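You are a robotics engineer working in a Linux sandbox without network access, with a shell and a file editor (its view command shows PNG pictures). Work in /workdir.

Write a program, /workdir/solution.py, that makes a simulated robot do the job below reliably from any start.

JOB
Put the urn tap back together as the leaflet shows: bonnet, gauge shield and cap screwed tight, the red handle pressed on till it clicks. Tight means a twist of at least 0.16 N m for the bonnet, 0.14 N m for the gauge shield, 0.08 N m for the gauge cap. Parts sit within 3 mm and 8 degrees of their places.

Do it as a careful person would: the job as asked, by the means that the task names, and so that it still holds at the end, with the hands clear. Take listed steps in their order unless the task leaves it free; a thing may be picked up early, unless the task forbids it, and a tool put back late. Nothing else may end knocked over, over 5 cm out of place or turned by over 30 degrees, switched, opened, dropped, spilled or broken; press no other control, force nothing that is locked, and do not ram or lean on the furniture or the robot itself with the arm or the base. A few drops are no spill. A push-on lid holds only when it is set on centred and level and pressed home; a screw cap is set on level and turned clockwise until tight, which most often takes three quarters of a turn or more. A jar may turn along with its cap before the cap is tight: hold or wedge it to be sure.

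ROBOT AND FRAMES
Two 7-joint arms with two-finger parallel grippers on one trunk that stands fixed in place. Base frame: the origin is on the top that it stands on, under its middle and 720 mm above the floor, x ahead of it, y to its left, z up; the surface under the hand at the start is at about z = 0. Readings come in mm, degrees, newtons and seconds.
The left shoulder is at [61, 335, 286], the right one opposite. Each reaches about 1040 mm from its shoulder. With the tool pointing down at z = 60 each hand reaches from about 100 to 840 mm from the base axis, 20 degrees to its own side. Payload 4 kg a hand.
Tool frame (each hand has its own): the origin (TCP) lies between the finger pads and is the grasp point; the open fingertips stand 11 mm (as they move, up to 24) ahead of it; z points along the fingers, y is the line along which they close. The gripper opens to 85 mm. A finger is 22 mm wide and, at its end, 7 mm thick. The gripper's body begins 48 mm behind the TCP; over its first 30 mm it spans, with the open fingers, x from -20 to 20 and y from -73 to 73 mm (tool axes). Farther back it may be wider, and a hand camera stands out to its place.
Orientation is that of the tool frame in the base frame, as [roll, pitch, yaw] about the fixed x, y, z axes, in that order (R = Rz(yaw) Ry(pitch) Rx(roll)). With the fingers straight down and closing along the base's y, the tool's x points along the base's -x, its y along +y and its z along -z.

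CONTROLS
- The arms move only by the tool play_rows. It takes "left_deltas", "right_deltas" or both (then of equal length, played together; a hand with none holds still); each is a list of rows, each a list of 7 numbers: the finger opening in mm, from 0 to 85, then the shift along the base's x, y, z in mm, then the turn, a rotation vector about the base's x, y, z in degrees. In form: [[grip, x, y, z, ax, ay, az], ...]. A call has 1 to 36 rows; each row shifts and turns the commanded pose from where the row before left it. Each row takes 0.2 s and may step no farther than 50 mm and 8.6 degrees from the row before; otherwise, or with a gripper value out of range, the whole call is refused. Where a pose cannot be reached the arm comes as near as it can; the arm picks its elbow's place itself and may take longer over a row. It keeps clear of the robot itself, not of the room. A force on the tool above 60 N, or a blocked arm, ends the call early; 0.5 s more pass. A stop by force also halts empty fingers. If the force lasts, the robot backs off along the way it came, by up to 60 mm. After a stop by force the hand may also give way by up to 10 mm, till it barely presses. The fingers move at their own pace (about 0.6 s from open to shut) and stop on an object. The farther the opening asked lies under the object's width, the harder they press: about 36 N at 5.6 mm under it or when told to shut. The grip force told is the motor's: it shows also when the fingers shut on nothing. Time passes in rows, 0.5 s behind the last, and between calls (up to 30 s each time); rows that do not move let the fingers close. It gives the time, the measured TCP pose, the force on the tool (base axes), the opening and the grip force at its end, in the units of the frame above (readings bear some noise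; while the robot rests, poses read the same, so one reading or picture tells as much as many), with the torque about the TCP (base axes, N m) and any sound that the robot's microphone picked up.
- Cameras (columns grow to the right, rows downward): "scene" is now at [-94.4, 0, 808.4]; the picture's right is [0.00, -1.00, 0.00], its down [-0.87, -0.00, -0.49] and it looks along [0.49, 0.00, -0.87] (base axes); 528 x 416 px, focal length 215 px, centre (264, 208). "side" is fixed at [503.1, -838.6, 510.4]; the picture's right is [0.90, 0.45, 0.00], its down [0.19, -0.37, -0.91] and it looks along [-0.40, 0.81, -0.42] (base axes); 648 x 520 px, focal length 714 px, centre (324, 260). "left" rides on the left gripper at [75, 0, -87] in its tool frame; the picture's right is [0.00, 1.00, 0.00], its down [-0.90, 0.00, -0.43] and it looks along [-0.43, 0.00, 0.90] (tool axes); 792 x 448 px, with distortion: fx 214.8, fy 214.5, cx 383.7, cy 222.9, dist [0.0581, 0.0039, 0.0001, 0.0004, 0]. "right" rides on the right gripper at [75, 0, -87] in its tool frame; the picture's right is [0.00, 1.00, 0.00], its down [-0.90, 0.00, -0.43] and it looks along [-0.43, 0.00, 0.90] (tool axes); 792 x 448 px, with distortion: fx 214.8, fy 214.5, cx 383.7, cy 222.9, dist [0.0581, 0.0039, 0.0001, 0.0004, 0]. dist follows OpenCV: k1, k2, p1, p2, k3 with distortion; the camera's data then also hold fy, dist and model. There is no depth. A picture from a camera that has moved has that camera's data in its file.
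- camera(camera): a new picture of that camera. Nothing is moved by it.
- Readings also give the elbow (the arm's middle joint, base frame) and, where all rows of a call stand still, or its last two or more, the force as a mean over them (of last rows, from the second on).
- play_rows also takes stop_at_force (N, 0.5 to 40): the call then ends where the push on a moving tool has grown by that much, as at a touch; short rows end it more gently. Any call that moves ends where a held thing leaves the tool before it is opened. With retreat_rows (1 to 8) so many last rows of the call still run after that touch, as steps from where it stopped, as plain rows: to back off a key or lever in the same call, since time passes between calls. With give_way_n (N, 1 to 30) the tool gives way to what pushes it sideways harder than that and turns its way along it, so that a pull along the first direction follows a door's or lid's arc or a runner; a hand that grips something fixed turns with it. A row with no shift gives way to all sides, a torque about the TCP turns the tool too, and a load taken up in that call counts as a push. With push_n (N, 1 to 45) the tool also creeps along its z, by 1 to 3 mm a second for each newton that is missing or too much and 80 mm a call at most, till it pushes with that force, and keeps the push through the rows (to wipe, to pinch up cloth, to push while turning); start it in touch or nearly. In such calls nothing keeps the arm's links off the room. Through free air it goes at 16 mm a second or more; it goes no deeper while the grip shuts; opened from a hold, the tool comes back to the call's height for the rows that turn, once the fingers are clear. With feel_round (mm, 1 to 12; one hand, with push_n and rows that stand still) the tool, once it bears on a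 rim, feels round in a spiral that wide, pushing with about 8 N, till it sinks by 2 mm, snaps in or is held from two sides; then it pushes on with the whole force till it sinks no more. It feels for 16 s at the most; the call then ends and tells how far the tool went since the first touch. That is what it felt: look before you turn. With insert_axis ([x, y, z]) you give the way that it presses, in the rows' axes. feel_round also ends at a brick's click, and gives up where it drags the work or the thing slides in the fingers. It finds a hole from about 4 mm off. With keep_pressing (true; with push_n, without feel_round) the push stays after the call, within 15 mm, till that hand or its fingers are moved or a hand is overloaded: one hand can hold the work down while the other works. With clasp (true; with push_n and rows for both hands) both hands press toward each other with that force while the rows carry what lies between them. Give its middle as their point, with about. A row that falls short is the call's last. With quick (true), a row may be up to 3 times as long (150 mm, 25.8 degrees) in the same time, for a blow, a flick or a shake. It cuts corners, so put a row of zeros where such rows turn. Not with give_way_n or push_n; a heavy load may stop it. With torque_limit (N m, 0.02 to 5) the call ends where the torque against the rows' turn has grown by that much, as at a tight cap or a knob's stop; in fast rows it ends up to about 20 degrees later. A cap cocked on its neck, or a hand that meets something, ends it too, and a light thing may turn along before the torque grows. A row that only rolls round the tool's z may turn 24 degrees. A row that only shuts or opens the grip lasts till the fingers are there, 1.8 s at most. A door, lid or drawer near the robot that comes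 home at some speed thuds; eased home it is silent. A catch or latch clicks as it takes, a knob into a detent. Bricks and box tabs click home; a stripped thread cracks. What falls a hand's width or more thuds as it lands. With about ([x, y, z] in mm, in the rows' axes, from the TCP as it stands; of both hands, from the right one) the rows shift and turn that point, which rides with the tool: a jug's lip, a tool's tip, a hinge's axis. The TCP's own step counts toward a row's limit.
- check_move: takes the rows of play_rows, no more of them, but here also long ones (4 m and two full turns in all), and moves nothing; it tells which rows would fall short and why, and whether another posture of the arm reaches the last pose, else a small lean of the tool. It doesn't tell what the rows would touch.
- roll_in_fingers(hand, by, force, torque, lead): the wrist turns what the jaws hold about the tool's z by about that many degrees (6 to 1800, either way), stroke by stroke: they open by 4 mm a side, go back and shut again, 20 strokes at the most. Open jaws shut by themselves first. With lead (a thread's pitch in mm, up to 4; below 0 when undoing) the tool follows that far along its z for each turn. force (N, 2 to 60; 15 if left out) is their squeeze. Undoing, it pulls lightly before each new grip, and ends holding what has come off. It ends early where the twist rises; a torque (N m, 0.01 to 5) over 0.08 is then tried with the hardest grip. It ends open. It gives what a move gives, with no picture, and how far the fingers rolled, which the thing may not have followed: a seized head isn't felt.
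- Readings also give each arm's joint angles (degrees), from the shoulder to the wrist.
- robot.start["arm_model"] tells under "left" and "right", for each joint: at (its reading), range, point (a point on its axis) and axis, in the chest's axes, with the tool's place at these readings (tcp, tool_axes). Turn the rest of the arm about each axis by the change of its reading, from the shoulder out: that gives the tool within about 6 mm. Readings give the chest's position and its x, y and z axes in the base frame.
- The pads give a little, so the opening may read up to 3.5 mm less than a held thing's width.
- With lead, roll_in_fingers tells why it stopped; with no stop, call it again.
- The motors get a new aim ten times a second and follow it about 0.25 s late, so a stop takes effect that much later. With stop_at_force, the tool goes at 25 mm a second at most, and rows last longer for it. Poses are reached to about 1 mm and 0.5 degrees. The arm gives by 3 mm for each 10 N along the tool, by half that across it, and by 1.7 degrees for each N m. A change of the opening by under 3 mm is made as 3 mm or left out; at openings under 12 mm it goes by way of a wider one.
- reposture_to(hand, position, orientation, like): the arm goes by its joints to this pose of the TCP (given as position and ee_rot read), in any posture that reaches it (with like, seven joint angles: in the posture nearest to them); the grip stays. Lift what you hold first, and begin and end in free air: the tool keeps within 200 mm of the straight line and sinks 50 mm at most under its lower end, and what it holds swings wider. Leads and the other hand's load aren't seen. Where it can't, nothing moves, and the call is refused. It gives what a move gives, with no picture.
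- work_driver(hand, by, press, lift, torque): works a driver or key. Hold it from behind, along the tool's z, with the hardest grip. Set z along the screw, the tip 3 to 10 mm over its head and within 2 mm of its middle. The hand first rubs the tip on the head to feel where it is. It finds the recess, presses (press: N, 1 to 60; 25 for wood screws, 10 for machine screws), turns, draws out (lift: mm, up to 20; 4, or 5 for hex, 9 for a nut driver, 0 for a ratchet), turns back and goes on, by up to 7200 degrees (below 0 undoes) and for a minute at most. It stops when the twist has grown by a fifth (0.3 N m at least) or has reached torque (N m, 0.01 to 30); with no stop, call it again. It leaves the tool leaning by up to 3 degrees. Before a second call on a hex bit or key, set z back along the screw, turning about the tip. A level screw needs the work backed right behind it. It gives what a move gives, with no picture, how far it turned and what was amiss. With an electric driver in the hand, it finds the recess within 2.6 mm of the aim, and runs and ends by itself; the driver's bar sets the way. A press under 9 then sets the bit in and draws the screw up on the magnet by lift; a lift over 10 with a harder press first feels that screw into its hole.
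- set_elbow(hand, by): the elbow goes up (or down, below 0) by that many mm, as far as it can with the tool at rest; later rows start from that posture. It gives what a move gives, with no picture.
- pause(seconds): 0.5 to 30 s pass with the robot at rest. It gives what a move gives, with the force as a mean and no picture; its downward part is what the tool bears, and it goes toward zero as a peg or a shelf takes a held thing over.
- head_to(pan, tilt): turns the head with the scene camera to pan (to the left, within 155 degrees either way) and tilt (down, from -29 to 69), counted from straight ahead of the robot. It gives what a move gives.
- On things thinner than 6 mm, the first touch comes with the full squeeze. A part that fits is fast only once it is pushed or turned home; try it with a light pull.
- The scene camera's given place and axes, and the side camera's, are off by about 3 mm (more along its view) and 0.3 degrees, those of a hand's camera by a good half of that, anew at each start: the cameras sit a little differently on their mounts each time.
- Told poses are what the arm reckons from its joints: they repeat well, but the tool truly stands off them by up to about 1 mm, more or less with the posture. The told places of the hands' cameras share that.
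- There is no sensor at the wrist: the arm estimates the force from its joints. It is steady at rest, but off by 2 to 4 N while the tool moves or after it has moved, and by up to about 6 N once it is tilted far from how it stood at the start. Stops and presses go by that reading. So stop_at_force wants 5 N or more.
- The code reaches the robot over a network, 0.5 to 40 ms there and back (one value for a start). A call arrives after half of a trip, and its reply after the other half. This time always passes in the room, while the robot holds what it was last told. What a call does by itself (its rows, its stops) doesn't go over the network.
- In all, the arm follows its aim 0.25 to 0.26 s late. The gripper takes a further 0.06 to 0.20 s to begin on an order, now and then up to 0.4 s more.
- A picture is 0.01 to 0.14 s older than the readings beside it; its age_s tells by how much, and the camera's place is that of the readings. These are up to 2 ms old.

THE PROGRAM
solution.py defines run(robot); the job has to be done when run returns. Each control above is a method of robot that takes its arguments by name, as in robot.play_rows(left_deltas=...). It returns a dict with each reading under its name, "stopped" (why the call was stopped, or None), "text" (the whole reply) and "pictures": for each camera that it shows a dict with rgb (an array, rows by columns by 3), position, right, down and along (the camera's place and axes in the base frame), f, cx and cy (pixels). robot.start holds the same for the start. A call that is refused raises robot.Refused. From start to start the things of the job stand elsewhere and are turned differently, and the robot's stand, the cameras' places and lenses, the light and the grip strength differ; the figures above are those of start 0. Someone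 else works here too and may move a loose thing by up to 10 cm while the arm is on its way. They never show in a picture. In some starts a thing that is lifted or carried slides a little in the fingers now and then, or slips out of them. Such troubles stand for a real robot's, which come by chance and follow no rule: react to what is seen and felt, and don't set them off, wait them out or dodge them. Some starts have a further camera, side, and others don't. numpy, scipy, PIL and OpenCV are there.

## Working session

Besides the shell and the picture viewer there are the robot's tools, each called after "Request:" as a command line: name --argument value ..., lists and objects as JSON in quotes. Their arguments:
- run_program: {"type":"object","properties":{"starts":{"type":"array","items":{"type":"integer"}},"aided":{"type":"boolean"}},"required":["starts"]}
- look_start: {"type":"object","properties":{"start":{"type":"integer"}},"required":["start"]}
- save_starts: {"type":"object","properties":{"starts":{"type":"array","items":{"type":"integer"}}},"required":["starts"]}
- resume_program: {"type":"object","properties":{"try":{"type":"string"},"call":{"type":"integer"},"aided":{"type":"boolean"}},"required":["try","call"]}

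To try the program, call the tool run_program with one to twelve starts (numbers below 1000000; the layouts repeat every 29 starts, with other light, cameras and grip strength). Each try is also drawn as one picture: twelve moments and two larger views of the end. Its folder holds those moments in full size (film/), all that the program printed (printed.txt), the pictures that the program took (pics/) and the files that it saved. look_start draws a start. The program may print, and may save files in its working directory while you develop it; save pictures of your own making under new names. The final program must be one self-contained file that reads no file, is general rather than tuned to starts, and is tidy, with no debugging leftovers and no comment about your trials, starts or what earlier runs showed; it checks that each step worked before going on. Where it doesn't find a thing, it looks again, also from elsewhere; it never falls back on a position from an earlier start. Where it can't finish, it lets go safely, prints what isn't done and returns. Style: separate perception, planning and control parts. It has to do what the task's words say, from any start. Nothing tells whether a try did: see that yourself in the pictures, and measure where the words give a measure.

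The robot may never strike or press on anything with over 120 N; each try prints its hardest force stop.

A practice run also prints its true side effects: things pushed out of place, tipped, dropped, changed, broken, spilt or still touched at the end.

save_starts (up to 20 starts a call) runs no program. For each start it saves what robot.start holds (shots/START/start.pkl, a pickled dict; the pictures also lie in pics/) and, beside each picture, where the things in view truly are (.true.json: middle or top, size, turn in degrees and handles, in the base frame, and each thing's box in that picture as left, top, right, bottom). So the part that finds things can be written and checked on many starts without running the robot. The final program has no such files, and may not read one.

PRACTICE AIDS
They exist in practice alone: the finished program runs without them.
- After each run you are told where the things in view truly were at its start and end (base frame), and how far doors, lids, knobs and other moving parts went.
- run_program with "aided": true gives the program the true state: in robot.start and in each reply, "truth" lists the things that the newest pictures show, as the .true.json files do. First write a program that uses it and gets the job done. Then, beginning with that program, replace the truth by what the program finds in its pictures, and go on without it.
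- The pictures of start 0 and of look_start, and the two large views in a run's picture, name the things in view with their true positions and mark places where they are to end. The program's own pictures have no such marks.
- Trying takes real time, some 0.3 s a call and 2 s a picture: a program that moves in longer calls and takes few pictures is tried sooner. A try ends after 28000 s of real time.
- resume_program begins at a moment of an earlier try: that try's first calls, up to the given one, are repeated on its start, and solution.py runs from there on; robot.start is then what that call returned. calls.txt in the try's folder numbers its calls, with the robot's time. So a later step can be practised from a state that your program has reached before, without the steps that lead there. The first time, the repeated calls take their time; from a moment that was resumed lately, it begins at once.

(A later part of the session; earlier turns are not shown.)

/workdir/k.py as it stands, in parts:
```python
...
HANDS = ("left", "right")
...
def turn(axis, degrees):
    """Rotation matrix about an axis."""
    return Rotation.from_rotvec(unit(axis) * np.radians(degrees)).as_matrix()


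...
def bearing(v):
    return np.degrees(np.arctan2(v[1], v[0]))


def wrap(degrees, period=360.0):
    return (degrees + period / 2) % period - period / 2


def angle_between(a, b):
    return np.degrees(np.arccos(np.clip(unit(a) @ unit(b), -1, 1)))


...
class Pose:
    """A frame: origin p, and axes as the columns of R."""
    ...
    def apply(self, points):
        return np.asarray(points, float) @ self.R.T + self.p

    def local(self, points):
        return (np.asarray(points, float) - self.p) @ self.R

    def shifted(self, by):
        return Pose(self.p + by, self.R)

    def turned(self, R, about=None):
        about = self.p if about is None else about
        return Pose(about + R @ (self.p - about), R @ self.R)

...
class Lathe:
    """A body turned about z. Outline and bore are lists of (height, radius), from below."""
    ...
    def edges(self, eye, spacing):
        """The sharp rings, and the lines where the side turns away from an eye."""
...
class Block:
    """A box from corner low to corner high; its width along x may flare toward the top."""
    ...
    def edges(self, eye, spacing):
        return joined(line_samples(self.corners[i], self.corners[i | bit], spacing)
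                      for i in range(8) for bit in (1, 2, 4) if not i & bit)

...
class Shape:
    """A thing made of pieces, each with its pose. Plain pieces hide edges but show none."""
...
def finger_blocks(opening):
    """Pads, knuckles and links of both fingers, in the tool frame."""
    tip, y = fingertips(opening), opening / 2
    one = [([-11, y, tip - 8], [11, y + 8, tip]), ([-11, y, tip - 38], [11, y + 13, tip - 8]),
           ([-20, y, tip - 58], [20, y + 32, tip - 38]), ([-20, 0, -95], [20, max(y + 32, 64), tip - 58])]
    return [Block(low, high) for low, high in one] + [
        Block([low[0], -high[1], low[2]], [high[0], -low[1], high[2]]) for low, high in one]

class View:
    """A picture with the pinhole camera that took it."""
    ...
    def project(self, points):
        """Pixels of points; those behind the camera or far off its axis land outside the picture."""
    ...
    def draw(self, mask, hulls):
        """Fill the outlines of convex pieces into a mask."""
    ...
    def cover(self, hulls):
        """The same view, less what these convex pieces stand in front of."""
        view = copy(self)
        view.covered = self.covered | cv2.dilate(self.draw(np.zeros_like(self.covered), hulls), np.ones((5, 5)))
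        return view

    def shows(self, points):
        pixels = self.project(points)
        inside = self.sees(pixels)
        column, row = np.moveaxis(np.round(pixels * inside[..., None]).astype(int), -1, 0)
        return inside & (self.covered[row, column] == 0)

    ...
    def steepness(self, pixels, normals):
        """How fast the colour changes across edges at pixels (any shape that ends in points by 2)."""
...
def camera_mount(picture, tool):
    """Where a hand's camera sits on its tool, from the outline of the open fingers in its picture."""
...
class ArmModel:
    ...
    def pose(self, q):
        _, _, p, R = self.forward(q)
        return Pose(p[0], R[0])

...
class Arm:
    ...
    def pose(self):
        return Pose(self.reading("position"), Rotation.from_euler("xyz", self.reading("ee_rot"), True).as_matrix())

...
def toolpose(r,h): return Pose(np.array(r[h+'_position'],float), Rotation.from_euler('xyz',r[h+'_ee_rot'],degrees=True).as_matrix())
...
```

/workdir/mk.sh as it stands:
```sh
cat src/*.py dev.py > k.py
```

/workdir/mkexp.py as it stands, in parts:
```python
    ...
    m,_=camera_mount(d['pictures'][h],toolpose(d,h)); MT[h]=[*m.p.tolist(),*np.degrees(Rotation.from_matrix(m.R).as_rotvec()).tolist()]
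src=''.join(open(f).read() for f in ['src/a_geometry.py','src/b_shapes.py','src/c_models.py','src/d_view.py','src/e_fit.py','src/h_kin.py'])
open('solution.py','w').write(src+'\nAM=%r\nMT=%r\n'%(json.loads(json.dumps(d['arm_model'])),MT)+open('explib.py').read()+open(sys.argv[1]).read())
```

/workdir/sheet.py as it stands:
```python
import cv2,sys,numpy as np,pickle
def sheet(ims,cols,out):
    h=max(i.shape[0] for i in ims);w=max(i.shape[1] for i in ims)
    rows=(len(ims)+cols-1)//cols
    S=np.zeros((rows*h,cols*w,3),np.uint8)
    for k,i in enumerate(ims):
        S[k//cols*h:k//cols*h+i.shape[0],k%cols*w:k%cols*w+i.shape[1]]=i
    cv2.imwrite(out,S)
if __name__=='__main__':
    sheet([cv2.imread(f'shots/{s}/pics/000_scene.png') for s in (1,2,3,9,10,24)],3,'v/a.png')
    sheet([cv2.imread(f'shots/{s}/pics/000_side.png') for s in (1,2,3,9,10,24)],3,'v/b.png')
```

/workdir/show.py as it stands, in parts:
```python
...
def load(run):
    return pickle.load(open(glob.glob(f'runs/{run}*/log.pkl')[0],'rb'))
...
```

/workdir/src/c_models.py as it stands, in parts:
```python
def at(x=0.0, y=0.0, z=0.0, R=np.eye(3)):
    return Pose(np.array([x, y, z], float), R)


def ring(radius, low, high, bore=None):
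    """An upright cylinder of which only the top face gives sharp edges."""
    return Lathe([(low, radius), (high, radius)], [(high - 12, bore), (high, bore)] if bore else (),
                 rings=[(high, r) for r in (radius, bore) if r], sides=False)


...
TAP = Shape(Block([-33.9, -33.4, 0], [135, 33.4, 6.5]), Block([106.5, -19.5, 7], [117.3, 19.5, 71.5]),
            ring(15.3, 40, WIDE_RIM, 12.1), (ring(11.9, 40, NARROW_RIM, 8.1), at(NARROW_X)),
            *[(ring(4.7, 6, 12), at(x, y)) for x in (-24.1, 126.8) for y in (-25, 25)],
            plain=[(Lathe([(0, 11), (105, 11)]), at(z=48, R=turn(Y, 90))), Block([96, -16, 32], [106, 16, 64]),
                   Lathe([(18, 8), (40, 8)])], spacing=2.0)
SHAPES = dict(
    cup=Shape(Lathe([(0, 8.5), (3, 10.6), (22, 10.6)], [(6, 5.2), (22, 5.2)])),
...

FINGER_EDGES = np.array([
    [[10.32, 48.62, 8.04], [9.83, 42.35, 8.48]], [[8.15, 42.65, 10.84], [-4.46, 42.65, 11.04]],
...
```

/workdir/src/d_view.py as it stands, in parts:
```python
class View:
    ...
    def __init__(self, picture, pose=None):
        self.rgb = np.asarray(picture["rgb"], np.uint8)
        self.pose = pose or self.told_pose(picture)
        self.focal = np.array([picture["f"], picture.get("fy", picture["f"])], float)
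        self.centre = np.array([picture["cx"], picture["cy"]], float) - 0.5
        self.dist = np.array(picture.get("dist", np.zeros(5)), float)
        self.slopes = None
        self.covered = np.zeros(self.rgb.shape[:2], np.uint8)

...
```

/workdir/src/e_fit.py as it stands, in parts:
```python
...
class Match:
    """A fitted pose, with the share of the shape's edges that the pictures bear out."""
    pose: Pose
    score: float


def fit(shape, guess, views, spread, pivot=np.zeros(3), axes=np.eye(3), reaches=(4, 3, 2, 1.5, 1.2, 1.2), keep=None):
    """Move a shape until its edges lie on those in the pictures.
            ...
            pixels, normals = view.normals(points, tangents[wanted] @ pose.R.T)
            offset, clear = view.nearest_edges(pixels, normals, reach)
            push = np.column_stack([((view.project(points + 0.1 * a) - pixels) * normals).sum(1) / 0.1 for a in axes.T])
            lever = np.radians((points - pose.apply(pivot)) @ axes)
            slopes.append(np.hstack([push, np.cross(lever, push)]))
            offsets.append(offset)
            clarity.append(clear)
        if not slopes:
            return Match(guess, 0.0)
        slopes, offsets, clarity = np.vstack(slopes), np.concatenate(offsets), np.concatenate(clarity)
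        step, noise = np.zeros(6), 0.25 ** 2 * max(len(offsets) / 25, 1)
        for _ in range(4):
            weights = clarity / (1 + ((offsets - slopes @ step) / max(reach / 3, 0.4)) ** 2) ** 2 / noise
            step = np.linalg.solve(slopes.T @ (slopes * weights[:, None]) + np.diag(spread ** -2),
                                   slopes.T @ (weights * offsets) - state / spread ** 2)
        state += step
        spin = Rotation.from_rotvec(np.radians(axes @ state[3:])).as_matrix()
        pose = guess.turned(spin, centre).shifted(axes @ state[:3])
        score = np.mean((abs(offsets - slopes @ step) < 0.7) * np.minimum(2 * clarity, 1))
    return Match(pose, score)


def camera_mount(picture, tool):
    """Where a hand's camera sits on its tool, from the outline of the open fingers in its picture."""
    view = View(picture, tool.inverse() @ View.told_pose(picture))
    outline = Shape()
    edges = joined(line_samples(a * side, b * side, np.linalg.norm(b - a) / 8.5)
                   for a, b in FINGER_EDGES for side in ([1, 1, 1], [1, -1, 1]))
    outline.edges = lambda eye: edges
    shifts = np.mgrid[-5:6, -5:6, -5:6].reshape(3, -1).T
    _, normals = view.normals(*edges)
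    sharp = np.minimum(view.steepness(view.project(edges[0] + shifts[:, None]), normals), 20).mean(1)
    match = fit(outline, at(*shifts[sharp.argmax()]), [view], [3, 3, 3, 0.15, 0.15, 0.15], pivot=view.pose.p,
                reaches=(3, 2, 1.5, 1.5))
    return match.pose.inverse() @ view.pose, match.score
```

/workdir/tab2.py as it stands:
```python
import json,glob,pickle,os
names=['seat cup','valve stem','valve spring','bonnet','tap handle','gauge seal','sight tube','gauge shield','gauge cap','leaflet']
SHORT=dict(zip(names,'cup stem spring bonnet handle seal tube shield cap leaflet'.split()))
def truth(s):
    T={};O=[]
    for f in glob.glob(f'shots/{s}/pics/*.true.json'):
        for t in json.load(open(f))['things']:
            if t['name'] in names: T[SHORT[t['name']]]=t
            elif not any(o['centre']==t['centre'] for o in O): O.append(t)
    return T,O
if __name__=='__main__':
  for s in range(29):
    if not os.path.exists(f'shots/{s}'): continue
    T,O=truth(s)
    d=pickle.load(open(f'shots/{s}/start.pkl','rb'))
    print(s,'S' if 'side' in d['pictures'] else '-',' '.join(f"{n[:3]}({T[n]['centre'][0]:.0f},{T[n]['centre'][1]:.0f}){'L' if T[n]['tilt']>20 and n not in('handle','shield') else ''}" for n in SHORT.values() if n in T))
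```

```bash
cd /workdir && cat > surv.py <<'E'
from k import *
from tab2 import truth
def survey(s,run='025'):
    L=pickle.load(open(glob.glob(f'runs/{run}_start{s}/log.pkl')[0],'rb')); st=L['start']
    M={h:camera_mount(st['pictures'][h],toolpose(st,h))[0] for h in HANDS}
    V=[]
    for l in L['log']:
        T=toolpose(l['read'],l['cam']); v=View(l['pic'],T@M[l['cam']]); v.hand=l['cam']
        V.append(v.cover([T.apply(b.corners) for b in finger_blocks(85)]))
    return V,truth(s)
E
cat > t14.py <<'E'
from surv import *
import matplotlib; matplotlib.use('Agg')
E
python3 -c "import matplotlib" ; cat > t14.py <<'E'
from surv import *
ims=[]
def chroma(rgb):
    f=np.log(rgb.astype(np.float32)+8); return np.stack([f[...,0]-f[...,1],f[...,2]-f[...,1],f[...,1]],-1)
for s in (1,7,9,13,19,22,24,25):
    V,(T,O)=survey(s)
    for v in (V[2],V[6]):
        c=chroma(v.rgb); sel=(c[...,0]<-0.08)&(c[...,1]<-0.08)&(v.covered==0); m=np.median(c[sel],0)
        out=[f'{s}{v.hand[0]} mat {m} sd {np.std(c[sel],0)}']
        for n in ('cup','stem','bonnet','handle','seal','cap'):
            p=np.array(T[n]['centre'],float)
            if not v.shows(p[None])[0]: out.append(n[:3]+' -');continue
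            u=np.round(v.project(p)).astype(int); w=c[u[1]-2:u[1]+3,u[0]-2:u[0]+3].reshape(-1,3)-m
            k=np.argsort(-np.linalg.norm(w[:,:2],axis=1))[:12] if n!='bonnet' else slice(None)
            out.append(n[:3]+' %.2f %.2f %.2f'%tuple(np.median(w[k],0)))
        print(' | '.join(out))
    if s in(1,9,22,24): ims+= [V[2].rgb[:300,:,::-1],V[6].rgb[:300,:,::-1]]
sheet(ims,2,'v/a.png')
E
python3 t14.py
```

```text
1l mat [-0.11 -0.19  4.93] sd [0.02 0.03 0.1 ] | cup -0.53 0.42 -0.39 | ste -0.68 -0.58 -0.32 | bon 0.19 0.10 -0.58 | han 1.00 0.02 -0.55 | sea 0.69 -0.62 -0.58 | cap 0.33 -1.06 0.11
1r mat [-0.12 -0.18  4.88] sd [0.04 0.04 0.14] | cup -0.59 0.43 -0.53 | ste -0.72 -0.59 -0.25 | bon 0.20 0.08 -0.90 | han 1.04 0.05 -0.51 | sea 0.65 -0.60 -0.52 | cap 0.23 -0.41 0.38
7l mat [-0.11 -0.19  4.91] sd [0.02 0.03 0.09] | cup -0.56 0.41 -0.38 | ste - | bon 0.17 0.12 -0.52 | han 0.92 0.02 -0.44 | sea 0.85 -1.05 -0.91 | cap 0.37 -1.11 -0.15
7r mat [-0.11 -0.19  4.98] sd [0.02 0.03 0.13] | cup -0.46 0.39 -0.30 | ste -0.64 -0.49 -0.45 | bon 0.20 0.05 -0.85 | han 1.11 0.00 -0.71 | sea 0.66 -0.77 -0.48 | cap 0.34 -1.02 0.03
9l mat [-0.13 -0.31  4.86] sd [0.2  0.2  0.31] | cup - | ste -0.59 -0.49 -0.22 | bon 0.30 0.16 -0.75 | han 0.70 0.20 0.05 | sea 0.73 -0.56 -0.24 | cap 0.41 -0.92 0.30
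9r mat [-0.1  -0.21  4.98] sd [0.04 0.05 0.13] | cup -0.50 0.40 -0.62 | ste -0.68 -0.59 -0.21 | bon - | han 0.84 0.08 -0.32 | sea 0.55 -0.43 -0.31 | cap 0.33 -1.02 0.16
13l mat [-0.17 -0.12  5.1 ] sd [0.02 0.02 0.1 ] | cup -0.37 0.35 -0.27 | ste -0.58 -0.46 -0.26 | bon 0.18 0.12 -0.85 | han - | sea 0.58 -0.49 -0.33 | cap 0.33 -1.01 0.12
13r mat [-0.17 -0.12  4.98] sd [0.03 0.03 0.13] | cup -0.52 0.42 -0.63 | ste -0.72 -0.55 -0.48 | bon 0.15 0.08 -0.95 | han 0.69 0.12 -0.13 | sea 0.58 -0.50 -0.36 | cap 0.29 -0.80 0.25
19l mat [-0.12 -0.16  5.04] sd [0.02 0.03 0.09] | cup -0.54 0.39 -0.35 | ste -0.54 -0.45 -0.27 | bon 0.19 0.05 -0.97 | han 0.85 0.07 -0.46 | sea - | cap 0.13 0.05 -0.07
19r mat [-0.09 -0.22  5.02] sd [0.03 0.03 0.12] | cup -0.49 0.42 -0.36 | ste -0.65 -0.56 -0.32 | bon 0.20 0.07 -0.84 | han 1.27 -0.07 -1.24 | sea 0.83 -1.05 -1.00 | cap 0.28 -0.84 0.30
22l mat [-0.13 -0.17  4.95] sd [0.02 0.03 0.1 ] | cup - | ste -0.65 -0.55 -0.29 | bon - | han 0.91 0.01 -0.46 | sea - | cap 0.34 -1.07 -0.05
22r mat [-0.1  -0.23  4.96] sd [0.03 0.04 0.13] | cup -0.45 0.39 -0.62 | ste -0.69 -0.60 -0.20 | bon 0.20 0.09 -0.86 | han - | sea 0.59 -0.44 -0.24 | cap 0.34 -0.97 0.12
24l mat [-0.13 -0.15  4.94] sd [0.03 0.05 0.17] | cup - | ste -0.55 -0.43 -0.57 | bon 0.18 0.09 -0.97 | han 0.63 0.12 -0.07 | sea - | cap 0.27 -0.80 0.30
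24r mat [-0.1  -0.2   4.96] sd [0.01 0.05 0.19] | cup -0.42 0.41 -0.37 | ste - | bon - | han - | sea 0.69 -0.40 -0.50 | cap 0.24 -0.47 0.46
25l mat [-0.13 -0.13  5.07] sd [0.02 0.03 0.08] | cup -0.58 0.42 -0.63 | ste -0.52 -0.47 -0.32 | bon 0.18 0.05 -1.03 | han 0.68 0.08 -0.23 | sea 0.61 -0.61 -0.22 | cap 0.30 -0.98 0.12
25r mat [-0.11 -0.16  5.04] sd [0.03 0.04 0.14] | cup -0.61 0.42 -0.63 | ste -0.67 -0.59 -0.37 | bon 0.19 0.05 -0.83 | han 0.81 0.04 -0.34 | sea 0.82 -0.87 -1.02 | cap 0.32 -0.97 0.16Traceback (most recent call last):
  File "<string>", line 1, in <module>
    import matplotlib
ModuleNotFoundError: No module named 'matplotlib'
```

View /workdir/v/a.png

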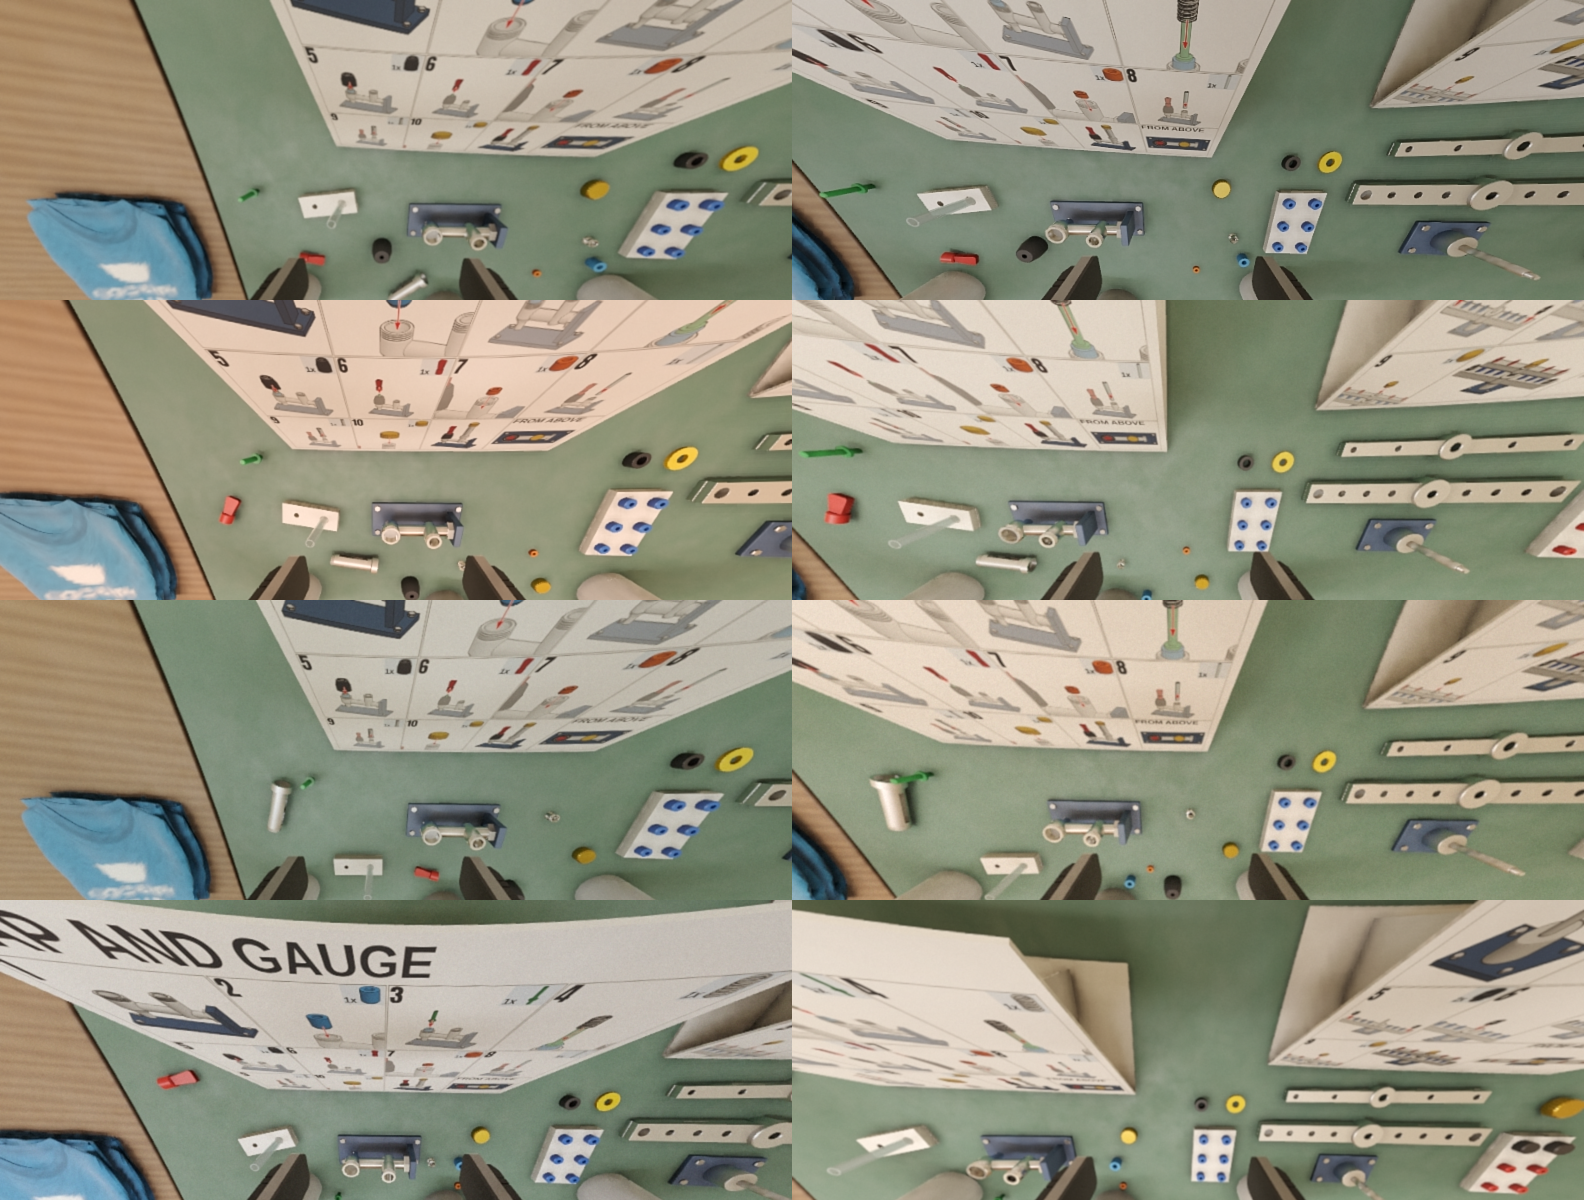

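```bash
cd /workdir && python3 - <<'E'
import re
s=open('src/c_models.py').read()
a=s.index('SHAPES = dict('); b=s.index('FINGER_EDGES')
new='''TUBE_IN_BLOCK = at(25, 0, 4)
BLOCK = Shape(Block([-50, -20, 0], [50, 20, 18]), (ring(4.2, 6, 18), at(-25)),
              (Lathe([(14, 7), (100, 7)], rings=[(100, 7)]), TUBE_IN_BLOCK), spacing=2.0)


@dataclass
class Kind:
    """What is known of a thing beforehand."""
    label: str
    shape: Shape
    colour: str
    width: float  # across it, where it is gripped
    grip: tuple = (0, 0)  # the stretch of its height that may be gripped
    squeeze: float = 0.0  # the opening to ask for
    dip: float = 0.0  # how far its axis slopes when it lies
    two_ended: bool = False  # either end may be up

    def __post_init__(self):
        corners = self.shape.corners
        self.height, self.radius = corners[:, 2].max(), np.hypot(corners[:, 0], corners[:, 1]).max()
        self.middle = self.height / 2 * Z

    def resting(self, tilt, place=(0, 0), yaw=0.0):
        """Its pose on the table, upright (0), lying (90) or upside down (180), with its middle over a place."""
        R = turn(Z, yaw) @ turn(Y, tilt + self.dip * (tilt == 90)) @ turn(Z, 90 * (tilt == 90))
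        return Pose(np.array([*(place[:2] - (R @ self.middle)[:2]), -(self.shape.corners @ R[2]).min()]), R)


PARTS = dict(
    cup=Kind("seat cup", Shape(Lathe([(0, 8.5), (3, 10.6), (22, 10.6)], [(6, 5.2), (22, 5.2)])),
             "blue", 21.2, (14, 22), squeeze=16),
    stem=Kind("valve stem", Shape(Lathe(
        [(0, 3.1), (2, 4), (14, 4), (14, 7.9), (17.3, 7.9), (17.3, 4), (50.7, 4), (52.5, 3.1)],
        rings=[(0, 3.1), (14, 7.9), (17.3, 7.9), (17.3, 4), (52.3, 3.3)])), "green", 8, (27, 50), dip=6.7),
    spring=Kind("valve spring", Shape(Lathe([(0, 7.2), (16, 7.2)], [(0, 5.3), (16, 5.3)])),
                "metal", 14.8, (4, 16), squeeze=8, two_ended=True),
    bonnet=Kind("bonnet", Shape(Lathe([(0, 20.2), (23, 20.3), (41.5, 14)], [(0, 16.5), (14, 16.5), (28, 4.6), (41.5, 4.6)],
                                      rings=[(0, 20.2), (0, 16.5), (41.5, 14), (41.5, 4.6)])),
                "black", 40.4, (8, 23), squeeze=30),
    handle=Kind("tap handle", Shape(Lathe([(0, 10), (16.2, 10)], [(0, 5), (12, 5)]),
                                    Block([-6.9, -4.7, 16.2], [6.9, 4.7, 49.4], 3.7)), "red", 20, (9.5, 17), dip=8.7),
    seal=Kind("gauge seal", Shape(Lathe([(0, 7), (8, 7)], [(0, 3), (8, 3)]), spacing=0.8),
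              "orange", 14, (4, 8), squeeze=8, two_ended=True),
    tube=Kind("sight tube", Shape(Lathe([(0, 7), (100, 7)], [(0, 5.3), (100, 5.3)])),
              "glass", 14, (72, 98), squeeze=10, two_ended=True),
    shield=Kind("gauge shield", Shape(Lathe([(0, 15.8), (14, 15.8), (14, 11.8), (96, 11.8)],
                                            [(0, 12.5), (14, 12.5), (14, 8.5), (96, 8.5)])),
                "metal", 23.4, (70, 94), dip=2.8),
    cap=Kind("gauge cap", Shape(Lathe([(0, 15.7), (13.5, 15.7), (15, 14.2)], [(0, 12.8), (11, 12.8)],
                                      rings=[(0, 15.7), (0, 12.8), (15, 14.2)])), "yellow", 31.4, (3, 14)),
)
BODY_KIND, BLOCK_KIND = Kind("tap body", TAP, "navy", 67), Kind("draining block", BLOCK, "white", 40)

'''
open('src/c_models.py','w').write(s[:a]+new+s[b:])
E
cat > src/f_colour.py <<'E'


def ramp(values, low, high):
    return np.clip((values - low) / (high - low), 0, 1)


def tints(view):
    """Red and blue over green, and lightness, of each pixel: logarithms, counted from those of the green mat."""
    logs = np.log(cv2.GaussianBlur(view.rgb.astype(np.float32), (0, 0), 0.7) + 8)
    tint = np.dstack([logs[..., 0] - logs[..., 1], logs[..., 2] - logs[..., 1], logs[..., 1]])
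    sample = tint[::3, ::3].reshape(-1, 3)
    green = -sample[:, :2].mean(1)
    sample = sample[(green > 0.08) & (green < 0.3) & (abs(sample[:, 0] - sample[:, 1]) < 0.35) & (sample[:, 2] > 4.3)]
    if len(sample) < 50:
        return tint - np.float32([-0.12, -0.18, 4.95])
    counts, *bins = np.histogram2d(sample[:, 0], sample[:, 1], 40, [[-0.5, 0.3]] * 2)
    peak = np.unravel_index(ndimage.gaussian_filter(counts, 1).argmax(), counts.shape)
    near = np.hypot(*(sample[:, :2] - [bins[0][peak[0]], bins[1][peak[1]]]).T) < 0.08
    return tint - np.median(sample[near], 0)


def likeness(view, colour):
    """How well each pixel fits a colour, from 0 to 1."""
    if not view.colours:
        view.colours["tints"] = tints(view)
    if colour not in view.colours:
        red, blue, light = np.moveaxis(view.colours["tints"], -1, 0)
        strength, hue = np.hypot(red, blue), np.degrees(np.arctan2(blue, red))
        grey = ramp(np.hypot(red - 0.17, blue - 0.08), 0.22, 0.12) * ramp(strength, 0.06, 0.13)
        if colour in HUES:
            middle, spread, least = HUES[colour]
            like = ramp(abs(wrap(hue - middle)), 1.4 * spread, spread) * ramp(strength, 0.6 * least, least)
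        elif colour == "bare":
            wood = (np.hypot(red - 0.36, blue + 0.1) < 0.14) & (abs(light) < 0.6)
            like = (strength < 0.09) & (light > -0.7) | cv2.morphologyEx(np.uint8(wood), cv2.MORPH_OPEN, np.ones((9, 9)))
        else:
            like = dict(black=grey * ramp(light, -0.25, -0.55), white=grey * ramp(light, -0.05, 0.15),
                        metal=np.maximum(grey, ramp(light, 0.25, 0.45) * (strength < 0.35)),
                        glass=ramp(light - cv2.medianBlur(np.uint8(np.clip(light * 100 + 128, 0, 255)), 41) / 100 + 1.28,
                                   0.02, 0.08) * (strength < 0.2))[colour]
        view.colours[colour] = np.float32(like)
    return view.colours[colour]


HUES = dict(blue=(140, 14, 0.35), green=(220, 20, 0.35), red=(4, 13, 0.55), orange=(-40, 14, 0.5),
            yellow=(-70, 11, 0.45), navy=(100, 25, 0.25))  # hue, its spread, least strength


def sampled(view, colour, points):
    """Likeness to a colour where points appear, and whether they do."""
    pixels = view.project(points).astype(np.float32)
    flat = pixels.reshape(-1, pixels.shape[-2], 2)
    shown = cv2.remap(1 - view.covered, flat, None, cv2.INTER_NEAREST).reshape(pixels.shape[:-1]) > 0
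    return cv2.remap(likeness(view, colour), flat, None, cv2.INTER_LINEAR).reshape(shown.shape) * shown, shown


CELL = 2.5
GROUND = np.moveaxis(np.mgrid[-130:650:CELL, -620:720:CELL, 0:1], 0, -1)[:, :, 0]


def cell_of(points):
    """Row and column in a map of the table."""
    cells = np.round((np.asarray(points)[..., :2] - GROUND[0, 0, :2]) / CELL).astype(int)
    return tuple(np.moveaxis(np.clip(cells, 0, np.array(GROUND.shape[:2]) - 1), -1, 0))


def colour_map(views, colour, level):
    """A map of the table: how much the views agree that there is this colour at this height."""
    total, weights = 0.0, 1e-9
    for view in views:
        like, shown = sampled(view, colour, GROUND + level * Z)
        weight = shown * (300 / np.linalg.norm(GROUND - view.pose.p, axis=-1)) ** 4
        total, weights = total + like * weight, weights + weight
    return np.float32(total / weights)
E
sed -i 's/        self.slopes = None$/        self.slopes, self.colours = None, {}/' src/d_view.py; sh mk.sh
cat > t15.py <<'E'
from surv import *
ims=[]
for s in (9,24):
    V,(T,O)=survey(s); t=time.time()
    f=lambda a:cv2.cvtColor(np.uint8(a[::-1,::-1]*255),cv2.COLOR_GRAY2BGR)
    bare=np.max([sampled(v,'bare',GROUND)[0] for v in V],0); print(time.time()-t)
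    ims.append(f(bare))
    M={c:colour_map(V,c,z) for c,z in (('blue',15),('green',15),('red',8),('orange',5),('yellow',10),('navy',6),('black',22),('white',18),('metal',12))}; print(time.time()-t)
    col=dict(blue=(255,160,0),green=(0,255,0),red=(0,0,255),orange=(0,128,255),yellow=(0,255,255),navy=(200,0,60),black=(255,0,255))
    ims.append(np.uint8(np.clip(sum(M[c][::-1,::-1,None]*np.array(k) for c,k in col.items()),0,255)))
    ims.append(f(M['metal']))
    ims.append(f(M['white']))
    ims.append(cv2.resize(f(likeness(V[2],'bare')[::-1,::-1]),(536,303)));ims.append(cv2.resize(f(likeness(V[5],'bare')[::-1,::-1]),(536,303)))
sheet(ims,3,'v/a.png')
E
python3 t15.py
```

```text
0.18062329292297363
1.6348686218261719
0.15749812126159668
1.463759422302246
```

View /workdir/v/a.png

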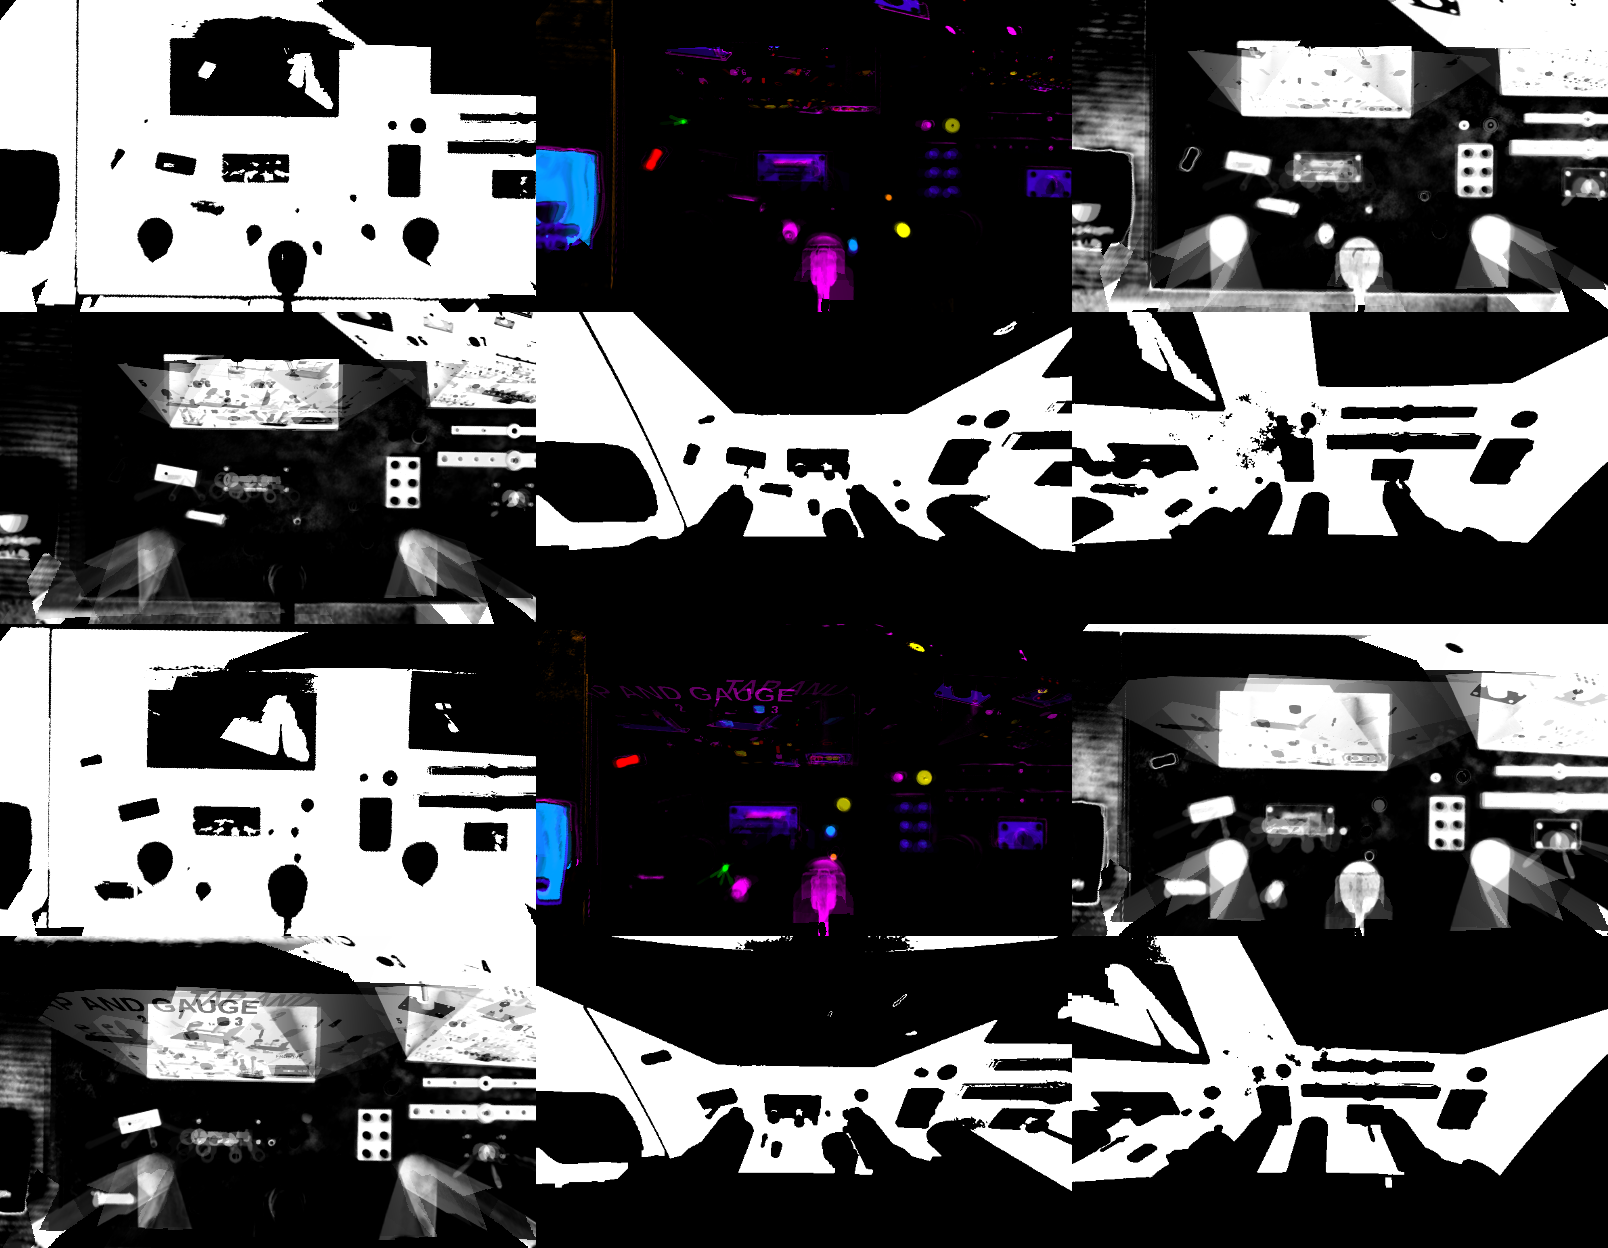

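```bash
cd /workdir && python3 - <<'E'
s=open('src/e_fit.py').read()
s=s.replace('''    """A fitted pose, with the share of the shape's edges that the pictures bear out."""
    pose: Pose
    score: float
''','''    """A fitted pose, with the share of the shape's edges that the pictures bear out, and how many those are."""
    pose: Pose
    score: float = 0.0
    edges: int = 0

    @property
    def merit(self):
        return (self.score - 0.25) * np.sqrt(self.edges)
''')
s=s.replace("return Match(guess, 0.0)","return Match(guess)").replace("    return Match(pose, score)\n","    return Match(pose, score, len(offsets))\n")
s=s.replace('''def camera_mount(''','''def shift_search(shape, guesses, views, shifts):
    """The guess, with one of the shifts added, whose edges lie best on those in the pictures."""
    best, found = -1.0, guesses[0]
    for guess in guesses:
        total, count = np.zeros(len(shifts)), 1e-9
        for view in views:
            points, tangents = shape.edges(guess.local(view.pose.p))
            wanted = np.flatnonzero(view.shows(guess.apply(points)))
            if len(wanted) < 6:
                continue
            wanted = wanted[::len(wanted) // 120 + 1]
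            points = guess.apply(points[wanted])
            pixels, normals = view.normals(points, tangents[wanted] @ guess.R.T)
            slopes = np.array([view.project(points + a) - pixels for a in np.eye(3)])
            total += np.sqrt(np.minimum(view.steepness(pixels + np.tensordot(shifts, slopes, 1), normals), 16)).sum(1)
            count += len(wanted)
        if total.max() / count > best:
            best, found = total.max() / count, guess.shifted(shifts[total.argmax()])
    return found


def level_shifts(reach, step):
    steps = np.arange(-int(reach / step), int(reach / step) + 1) * step
    shifts = np.array([[x, y, 0] for x in steps for y in steps])
    return shifts[np.linalg.norm(shifts, axis=1) <= reach]


def camera_mount(''')
open('src/e_fit.py','w').write(s)
E
cat > src/g_find.py <<'E'


def tilt_of(pose):
    """0 for an upright thing, 90 for one that lies, 180 for one upside down."""
    return 90 * round(angle_between(pose.axis, Z) / 90)


def silhouette_colour(kind, pose, views):
    """How well a thing in this pose would have its colour in the pictures."""
    shares = []
    for view in views:
        mask = view.draw(np.zeros_like(view.covered), [pose.apply(hull) for hull in kind.shape.hulls]) > view.covered
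        if mask.any():
            shares.append(likeness(view, kind.colour)[mask].mean())
    return np.mean(shares) if shares else 0.0


def footprint_peaks(kind, tilt, views, allowed, count):
    """Places and yaws where the map of a thing's colour shows a patch with the size of its footprint."""
    pose = kind.resting(tilt)
    corners = pose.apply(kind.shape.corners)
    level = {BODY_KIND.label: 6, BLOCK_KIND.label: 18, "valve stem": 12}.get(kind.label, 0.7 * corners[:, 2].max())
    patch = colour_map(views, kind.colour, level)
    outline = cv2.convexHull(np.float32(corners[:, :2]))[:, 0]
    round_ = np.ptp(np.hypot(*outline.T)) < 1
    reach = int(np.abs(outline).max() * 1.1 / CELL) + 5
    responses, yaws = [], [0] if round_ else np.arange(0, 360 if kind is BODY_KIND else 180, 10)
    for yaw in yaws:
        inside = np.zeros((2 * reach + 1,) * 2, np.uint8)
        cells = outline @ turn(Z, yaw)[:2, :2].T / CELL + reach
        cv2.fillConvexPoly(inside, np.int32(cells[:, ::-1] * 8), 1, shift=3)
        around = cv2.dilate(inside, np.ones((7, 7))) - inside
        responses.append(cv2.filter2D(patch, -1, np.float32(inside / inside.sum() - around / around.sum())))
    response, which = np.max(responses, 0) * allowed, np.argmax(responses, 0)
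    peaks = np.argwhere((response == ndimage.maximum_filter(response, max(reach, 9))) & (response > 0.08))
    peaks = sorted(map(tuple, peaks), key=lambda cell: -response[cell])[:count]
    return [(GROUND[cell], yaws[which[cell]], response[cell]) for cell in peaks if response[cell] > 0.4 * response.max()]


def nearest_views(views, place, count=3):
    seeing = [view for view in views if view.shows(place[None])[0]]
    return sorted(seeing, key=lambda view: np.linalg.norm(view.pose.p - place))[:count]


def settle(kind, guess, views, reach, yaws=(0,)):
    """Fit a thing that rests on the table, from a guess that may be off by reach, or turned by one of the yaws."""
    middle = guess.apply(kind.middle)
    views = nearest_views(views, middle)
    if not views:
        return Match(guess)
    pixel = np.linalg.norm(views[0].pose.p - middle) / views[0].focal[0]
    guesses = [guess.turned(turn(Z, yaw), middle) for yaw in yaws]
    guess = shift_search(kind.shape, guesses, views, level_shifts(reach, max(pixel, reach / 10)))
    return fit(kind.shape, guess, views, (3, 3, 0.5, 0, 0, 5 * (len(yaws) > 1)), kind.middle, reaches=(2, 1.5, 1.2, 1.2))


def yaws_to_try(kind, tilt):
    if tilt != 90 and kind.shape.corners[:, :2].std(0).round(1).ptp() == 0:
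        return (0,)
    return (-8, -4, 0, 4, 8) if kind.height > 45 else tuple(range(-30, 31, 10))


def detect(kind, views, allowed, tilts):
    """The best match for a thing anywhere in the allowed part of the table, or None."""
    matches = []
    for tilt in tilts:
        for place, yaw, response in footprint_peaks(kind, tilt, views, allowed, 4):
            flips = (0, 180) if tilt == 90 and not kind.two_ended or kind is BLOCK_KIND else (0,)
            for flip in flips:
                match = settle(kind, kind.resting(tilt, place, yaw + flip), views, 8, yaws_to_try(kind, tilt))
                colour = silhouette_colour(kind, match.pose, nearest_views(views, place))
                matches.append((tilt, response, match, colour))
    return matches
E
sed -i 's/kind.shape.corners\[:, :2\].std(0).round(1).ptp() == 0/np.ptp(kind.shape.corners[:, :2].std(0)) < 0.01/' src/g_find.py; sh mk.sh
cat > t16.py <<'E'
from surv import *
for s in map(int,sys.argv[2:]):
    V,(T,O)=survey(s)
    for n in sys.argv[1].split(','):
        k={**PARTS,'tap':BODY_KIND,'block':BLOCK_KIND}[n]; t=time.time()
        M=detect(k,V,np.ones(GROUND.shape[:2]),(0,90) if n in PARTS else (0,))
        tr=np.array(T[n]['centre'][:2]) if n in T else (np.array(T['tube']['centre'][:2]) if n=='block' else None)
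        M.sort(key=lambda m:-m[2].score*m[3])
        def at_(m): return (m.pose.apply(k.middle) if n!='block' else (m.pose@TUBE_IN_BLOCK).p)[:2]
        print(s,n,'%.1fs'%(time.time()-t),' | '.join('t%d r%.2f s%.2f c%.2f n%d %s'%(tl,r,m.score,c,m.edges,'e%.1f'%np.linalg.norm(at_(m)-tr) if tr is not None else (m.pose.p.round(),round(bearing(m.pose.R[:,0])))) for tl,r,m,c in M[:4]))
E
python3 t16.py tap,block,cup,stem,spring,bonnet,handle,seal,shield,cap 9 24
```

```text
9 tap 2.3s t0 r0.34 s0.69 c0.31 n1685 (array([230., 130.,  -0.]), -91) | t0 r0.34 s0.41 c0.31 n1652 (array([229.,  28.,  -0.]), 89) | t0 r0.45 s0.24 c0.27 n1780 (array([ 189., -543.,   -0.]), -92) | t0 r0.45 s0.11 c0.13 n1804 (array([ 190., -592.,    0.]), -83)
9 block 0.7s t0 r0.36 s0.23 c0.84 n967 e658.8 | t0 r0.36 s0.21 c0.84 n945 e674.6 | t0 r0.37 s0.20 c0.78 n960 e422.4 | t0 r0.37 s0.18 c0.81 n776 e452.6
9 cup 0.8s t0 r0.74 s0.87 c0.75 n435 e0.3 | t90 r0.75 s0.53 c0.72 n482 e2.9 | t90 r0.75 s0.52 c0.71 n443 e0.9 | t90 r0.33 s0.29 c0.66 n501 e826.5
9 stem 0.5s t0 r0.44 s0.64 c0.58 n439 e0.7 | t90 r0.24 s0.25 c0.32 n468 e5.9 | t90 r0.24 s0.16 c0.27 n494 e9.3
9 spring 0.5s t90 r0.58 s0.51 c0.86 n327 e316.9 | t0 r0.65 s0.50 c0.74 n342 e2.5 | t90 r0.60 s0.51 c0.62 n325 e4.8 | t90 r0.63 s0.32 c0.85 n109 e522.6
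9 bonnet 0.9s t0 r0.54 s0.89 c0.58 n657 e0.2 | t0 r0.36 s0.29 c0.92 n343 e152.8 | t90 r0.39 s0.32 c0.79 n482 e164.5 | t90 r0.39 s0.24 c0.92 n368 e150.7
9 handle 1.0s t90 r0.70 s0.69 c0.86 n708 e1.1 | t90 r0.70 s0.31 c0.78 n688 e3.4 | t0 r0.27 s0.23 c0.54 n676 e12.7 | t0 r0.18 s0.20 c0.49 n704 e18.9
9 seal 0.3s t0 r0.74 s0.78 c0.69 n389 e1.7 | t90 r0.60 s0.51 c0.63 n372 e4.6
9 shield 1.0s t90 r0.76 s0.43 c0.88 n1017 e2.3 | t90 r0.58 s0.33 c0.95 n1157 e762.3 | t90 r0.56 s0.32 c0.96 n395 e587.0 | t90 r0.65 s0.32 c0.87 n1113 e697.2
9 cap 0.7s t0 r0.80 s0.79 c0.85 n408 e1.1 | t90 r0.61 s0.30 c0.82 n416 e5.0 | t90 r0.61 s0.27 c0.84 n590 e5.1 | t0 r0.45 s0.41 c0.53 n403 e292.3
24 tap 2.2s t0 r0.38 s0.64 c0.33 n1893 (array([158., 201.,   0.]), -91) | t0 r0.38 s0.35 c0.31 n1815 (array([161.,  97.,  -0.]), 90) | t0 r0.37 s0.20 c0.27 n1798 (array([ 115., -567.,   -0.]), 87) | t0 r0.37 s0.20 c0.27 n1798 (array([ 115., -567.,   -0.]), 87)
24 block 0.9s t0 r0.31 s0.19 c0.89 n1047 e175.6 | t0 r0.37 s0.23 c0.72 n1033 e557.5 | t0 r0.37 s0.21 c0.71 n1044 e562.5 | t0 r0.31 s0.16 c0.84 n1043 e125.9
24 cup 0.6s t0 r0.79 s0.86 c0.70 n426 e0.5 | t90 r0.72 s0.57 c0.65 n420 e1.8 | t90 r0.72 s0.51 c0.65 n490 e2.5 | t90 r0.37 s0.30 c0.85 n166 e708.6
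24 stem 0.5s t0 r0.62 s0.69 c0.66 n472 e1.7 | t90 r0.36 s0.41 c0.45 n455 e18.5 | t90 r0.36 s0.31 c0.35 n493 e18.0
24 spring 0.5s t90 r0.55 s0.62 c0.95 n325 e238.4 | t90 r0.65 s0.44 c0.93 n325 e264.1 | t0 r0.72 s0.52 c0.76 n343 e3.6 | t90 r0.66 s0.44 c0.71 n326 e2.9
24 bonnet 0.9s t0 r0.56 s0.87 c0.59 n653 e0.6 | t90 r0.33 s0.31 c0.75 n498 e215.0 | t0 r0.30 s0.25 c0.82 n425 e214.7 | t90 r0.58 s0.32 c0.58 n868 e1.4
24 handle 0.8s t90 r0.74 s0.71 c0.92 n667 e0.2 | t90 r0.74 s0.49 c0.90 n708 e2.8 | t0 r0.51 s0.25 c0.71 n701 e3.3 | t0 r0.36 s0.24 c0.70 n700 e13.6
24 seal 0.3s t0 r0.77 s0.89 c0.68 n386 e0.4 | t90 r0.64 s0.54 c0.73 n373 e1.1
24 shield 1.0s t90 r0.50 s0.36 c0.88 n905 e3.0 | t90 r0.63 s0.31 c0.84 n1068 e872.3 | t90 r0.53 s0.29 c0.87 n1165 e1061.6 | t90 r0.53 s0.29 c0.89 n1139 e1065.0
24 cap 0.6s t0 r0.56 s0.76 c0.53 n398 e0.2 | t90 r0.62 s0.70 c0.43 n209 e433.9 | t90 r0.62 s0.62 c0.44 n209 e433.4 | t0 r0.56 s0.44 c0.61 n405 e215.7
```

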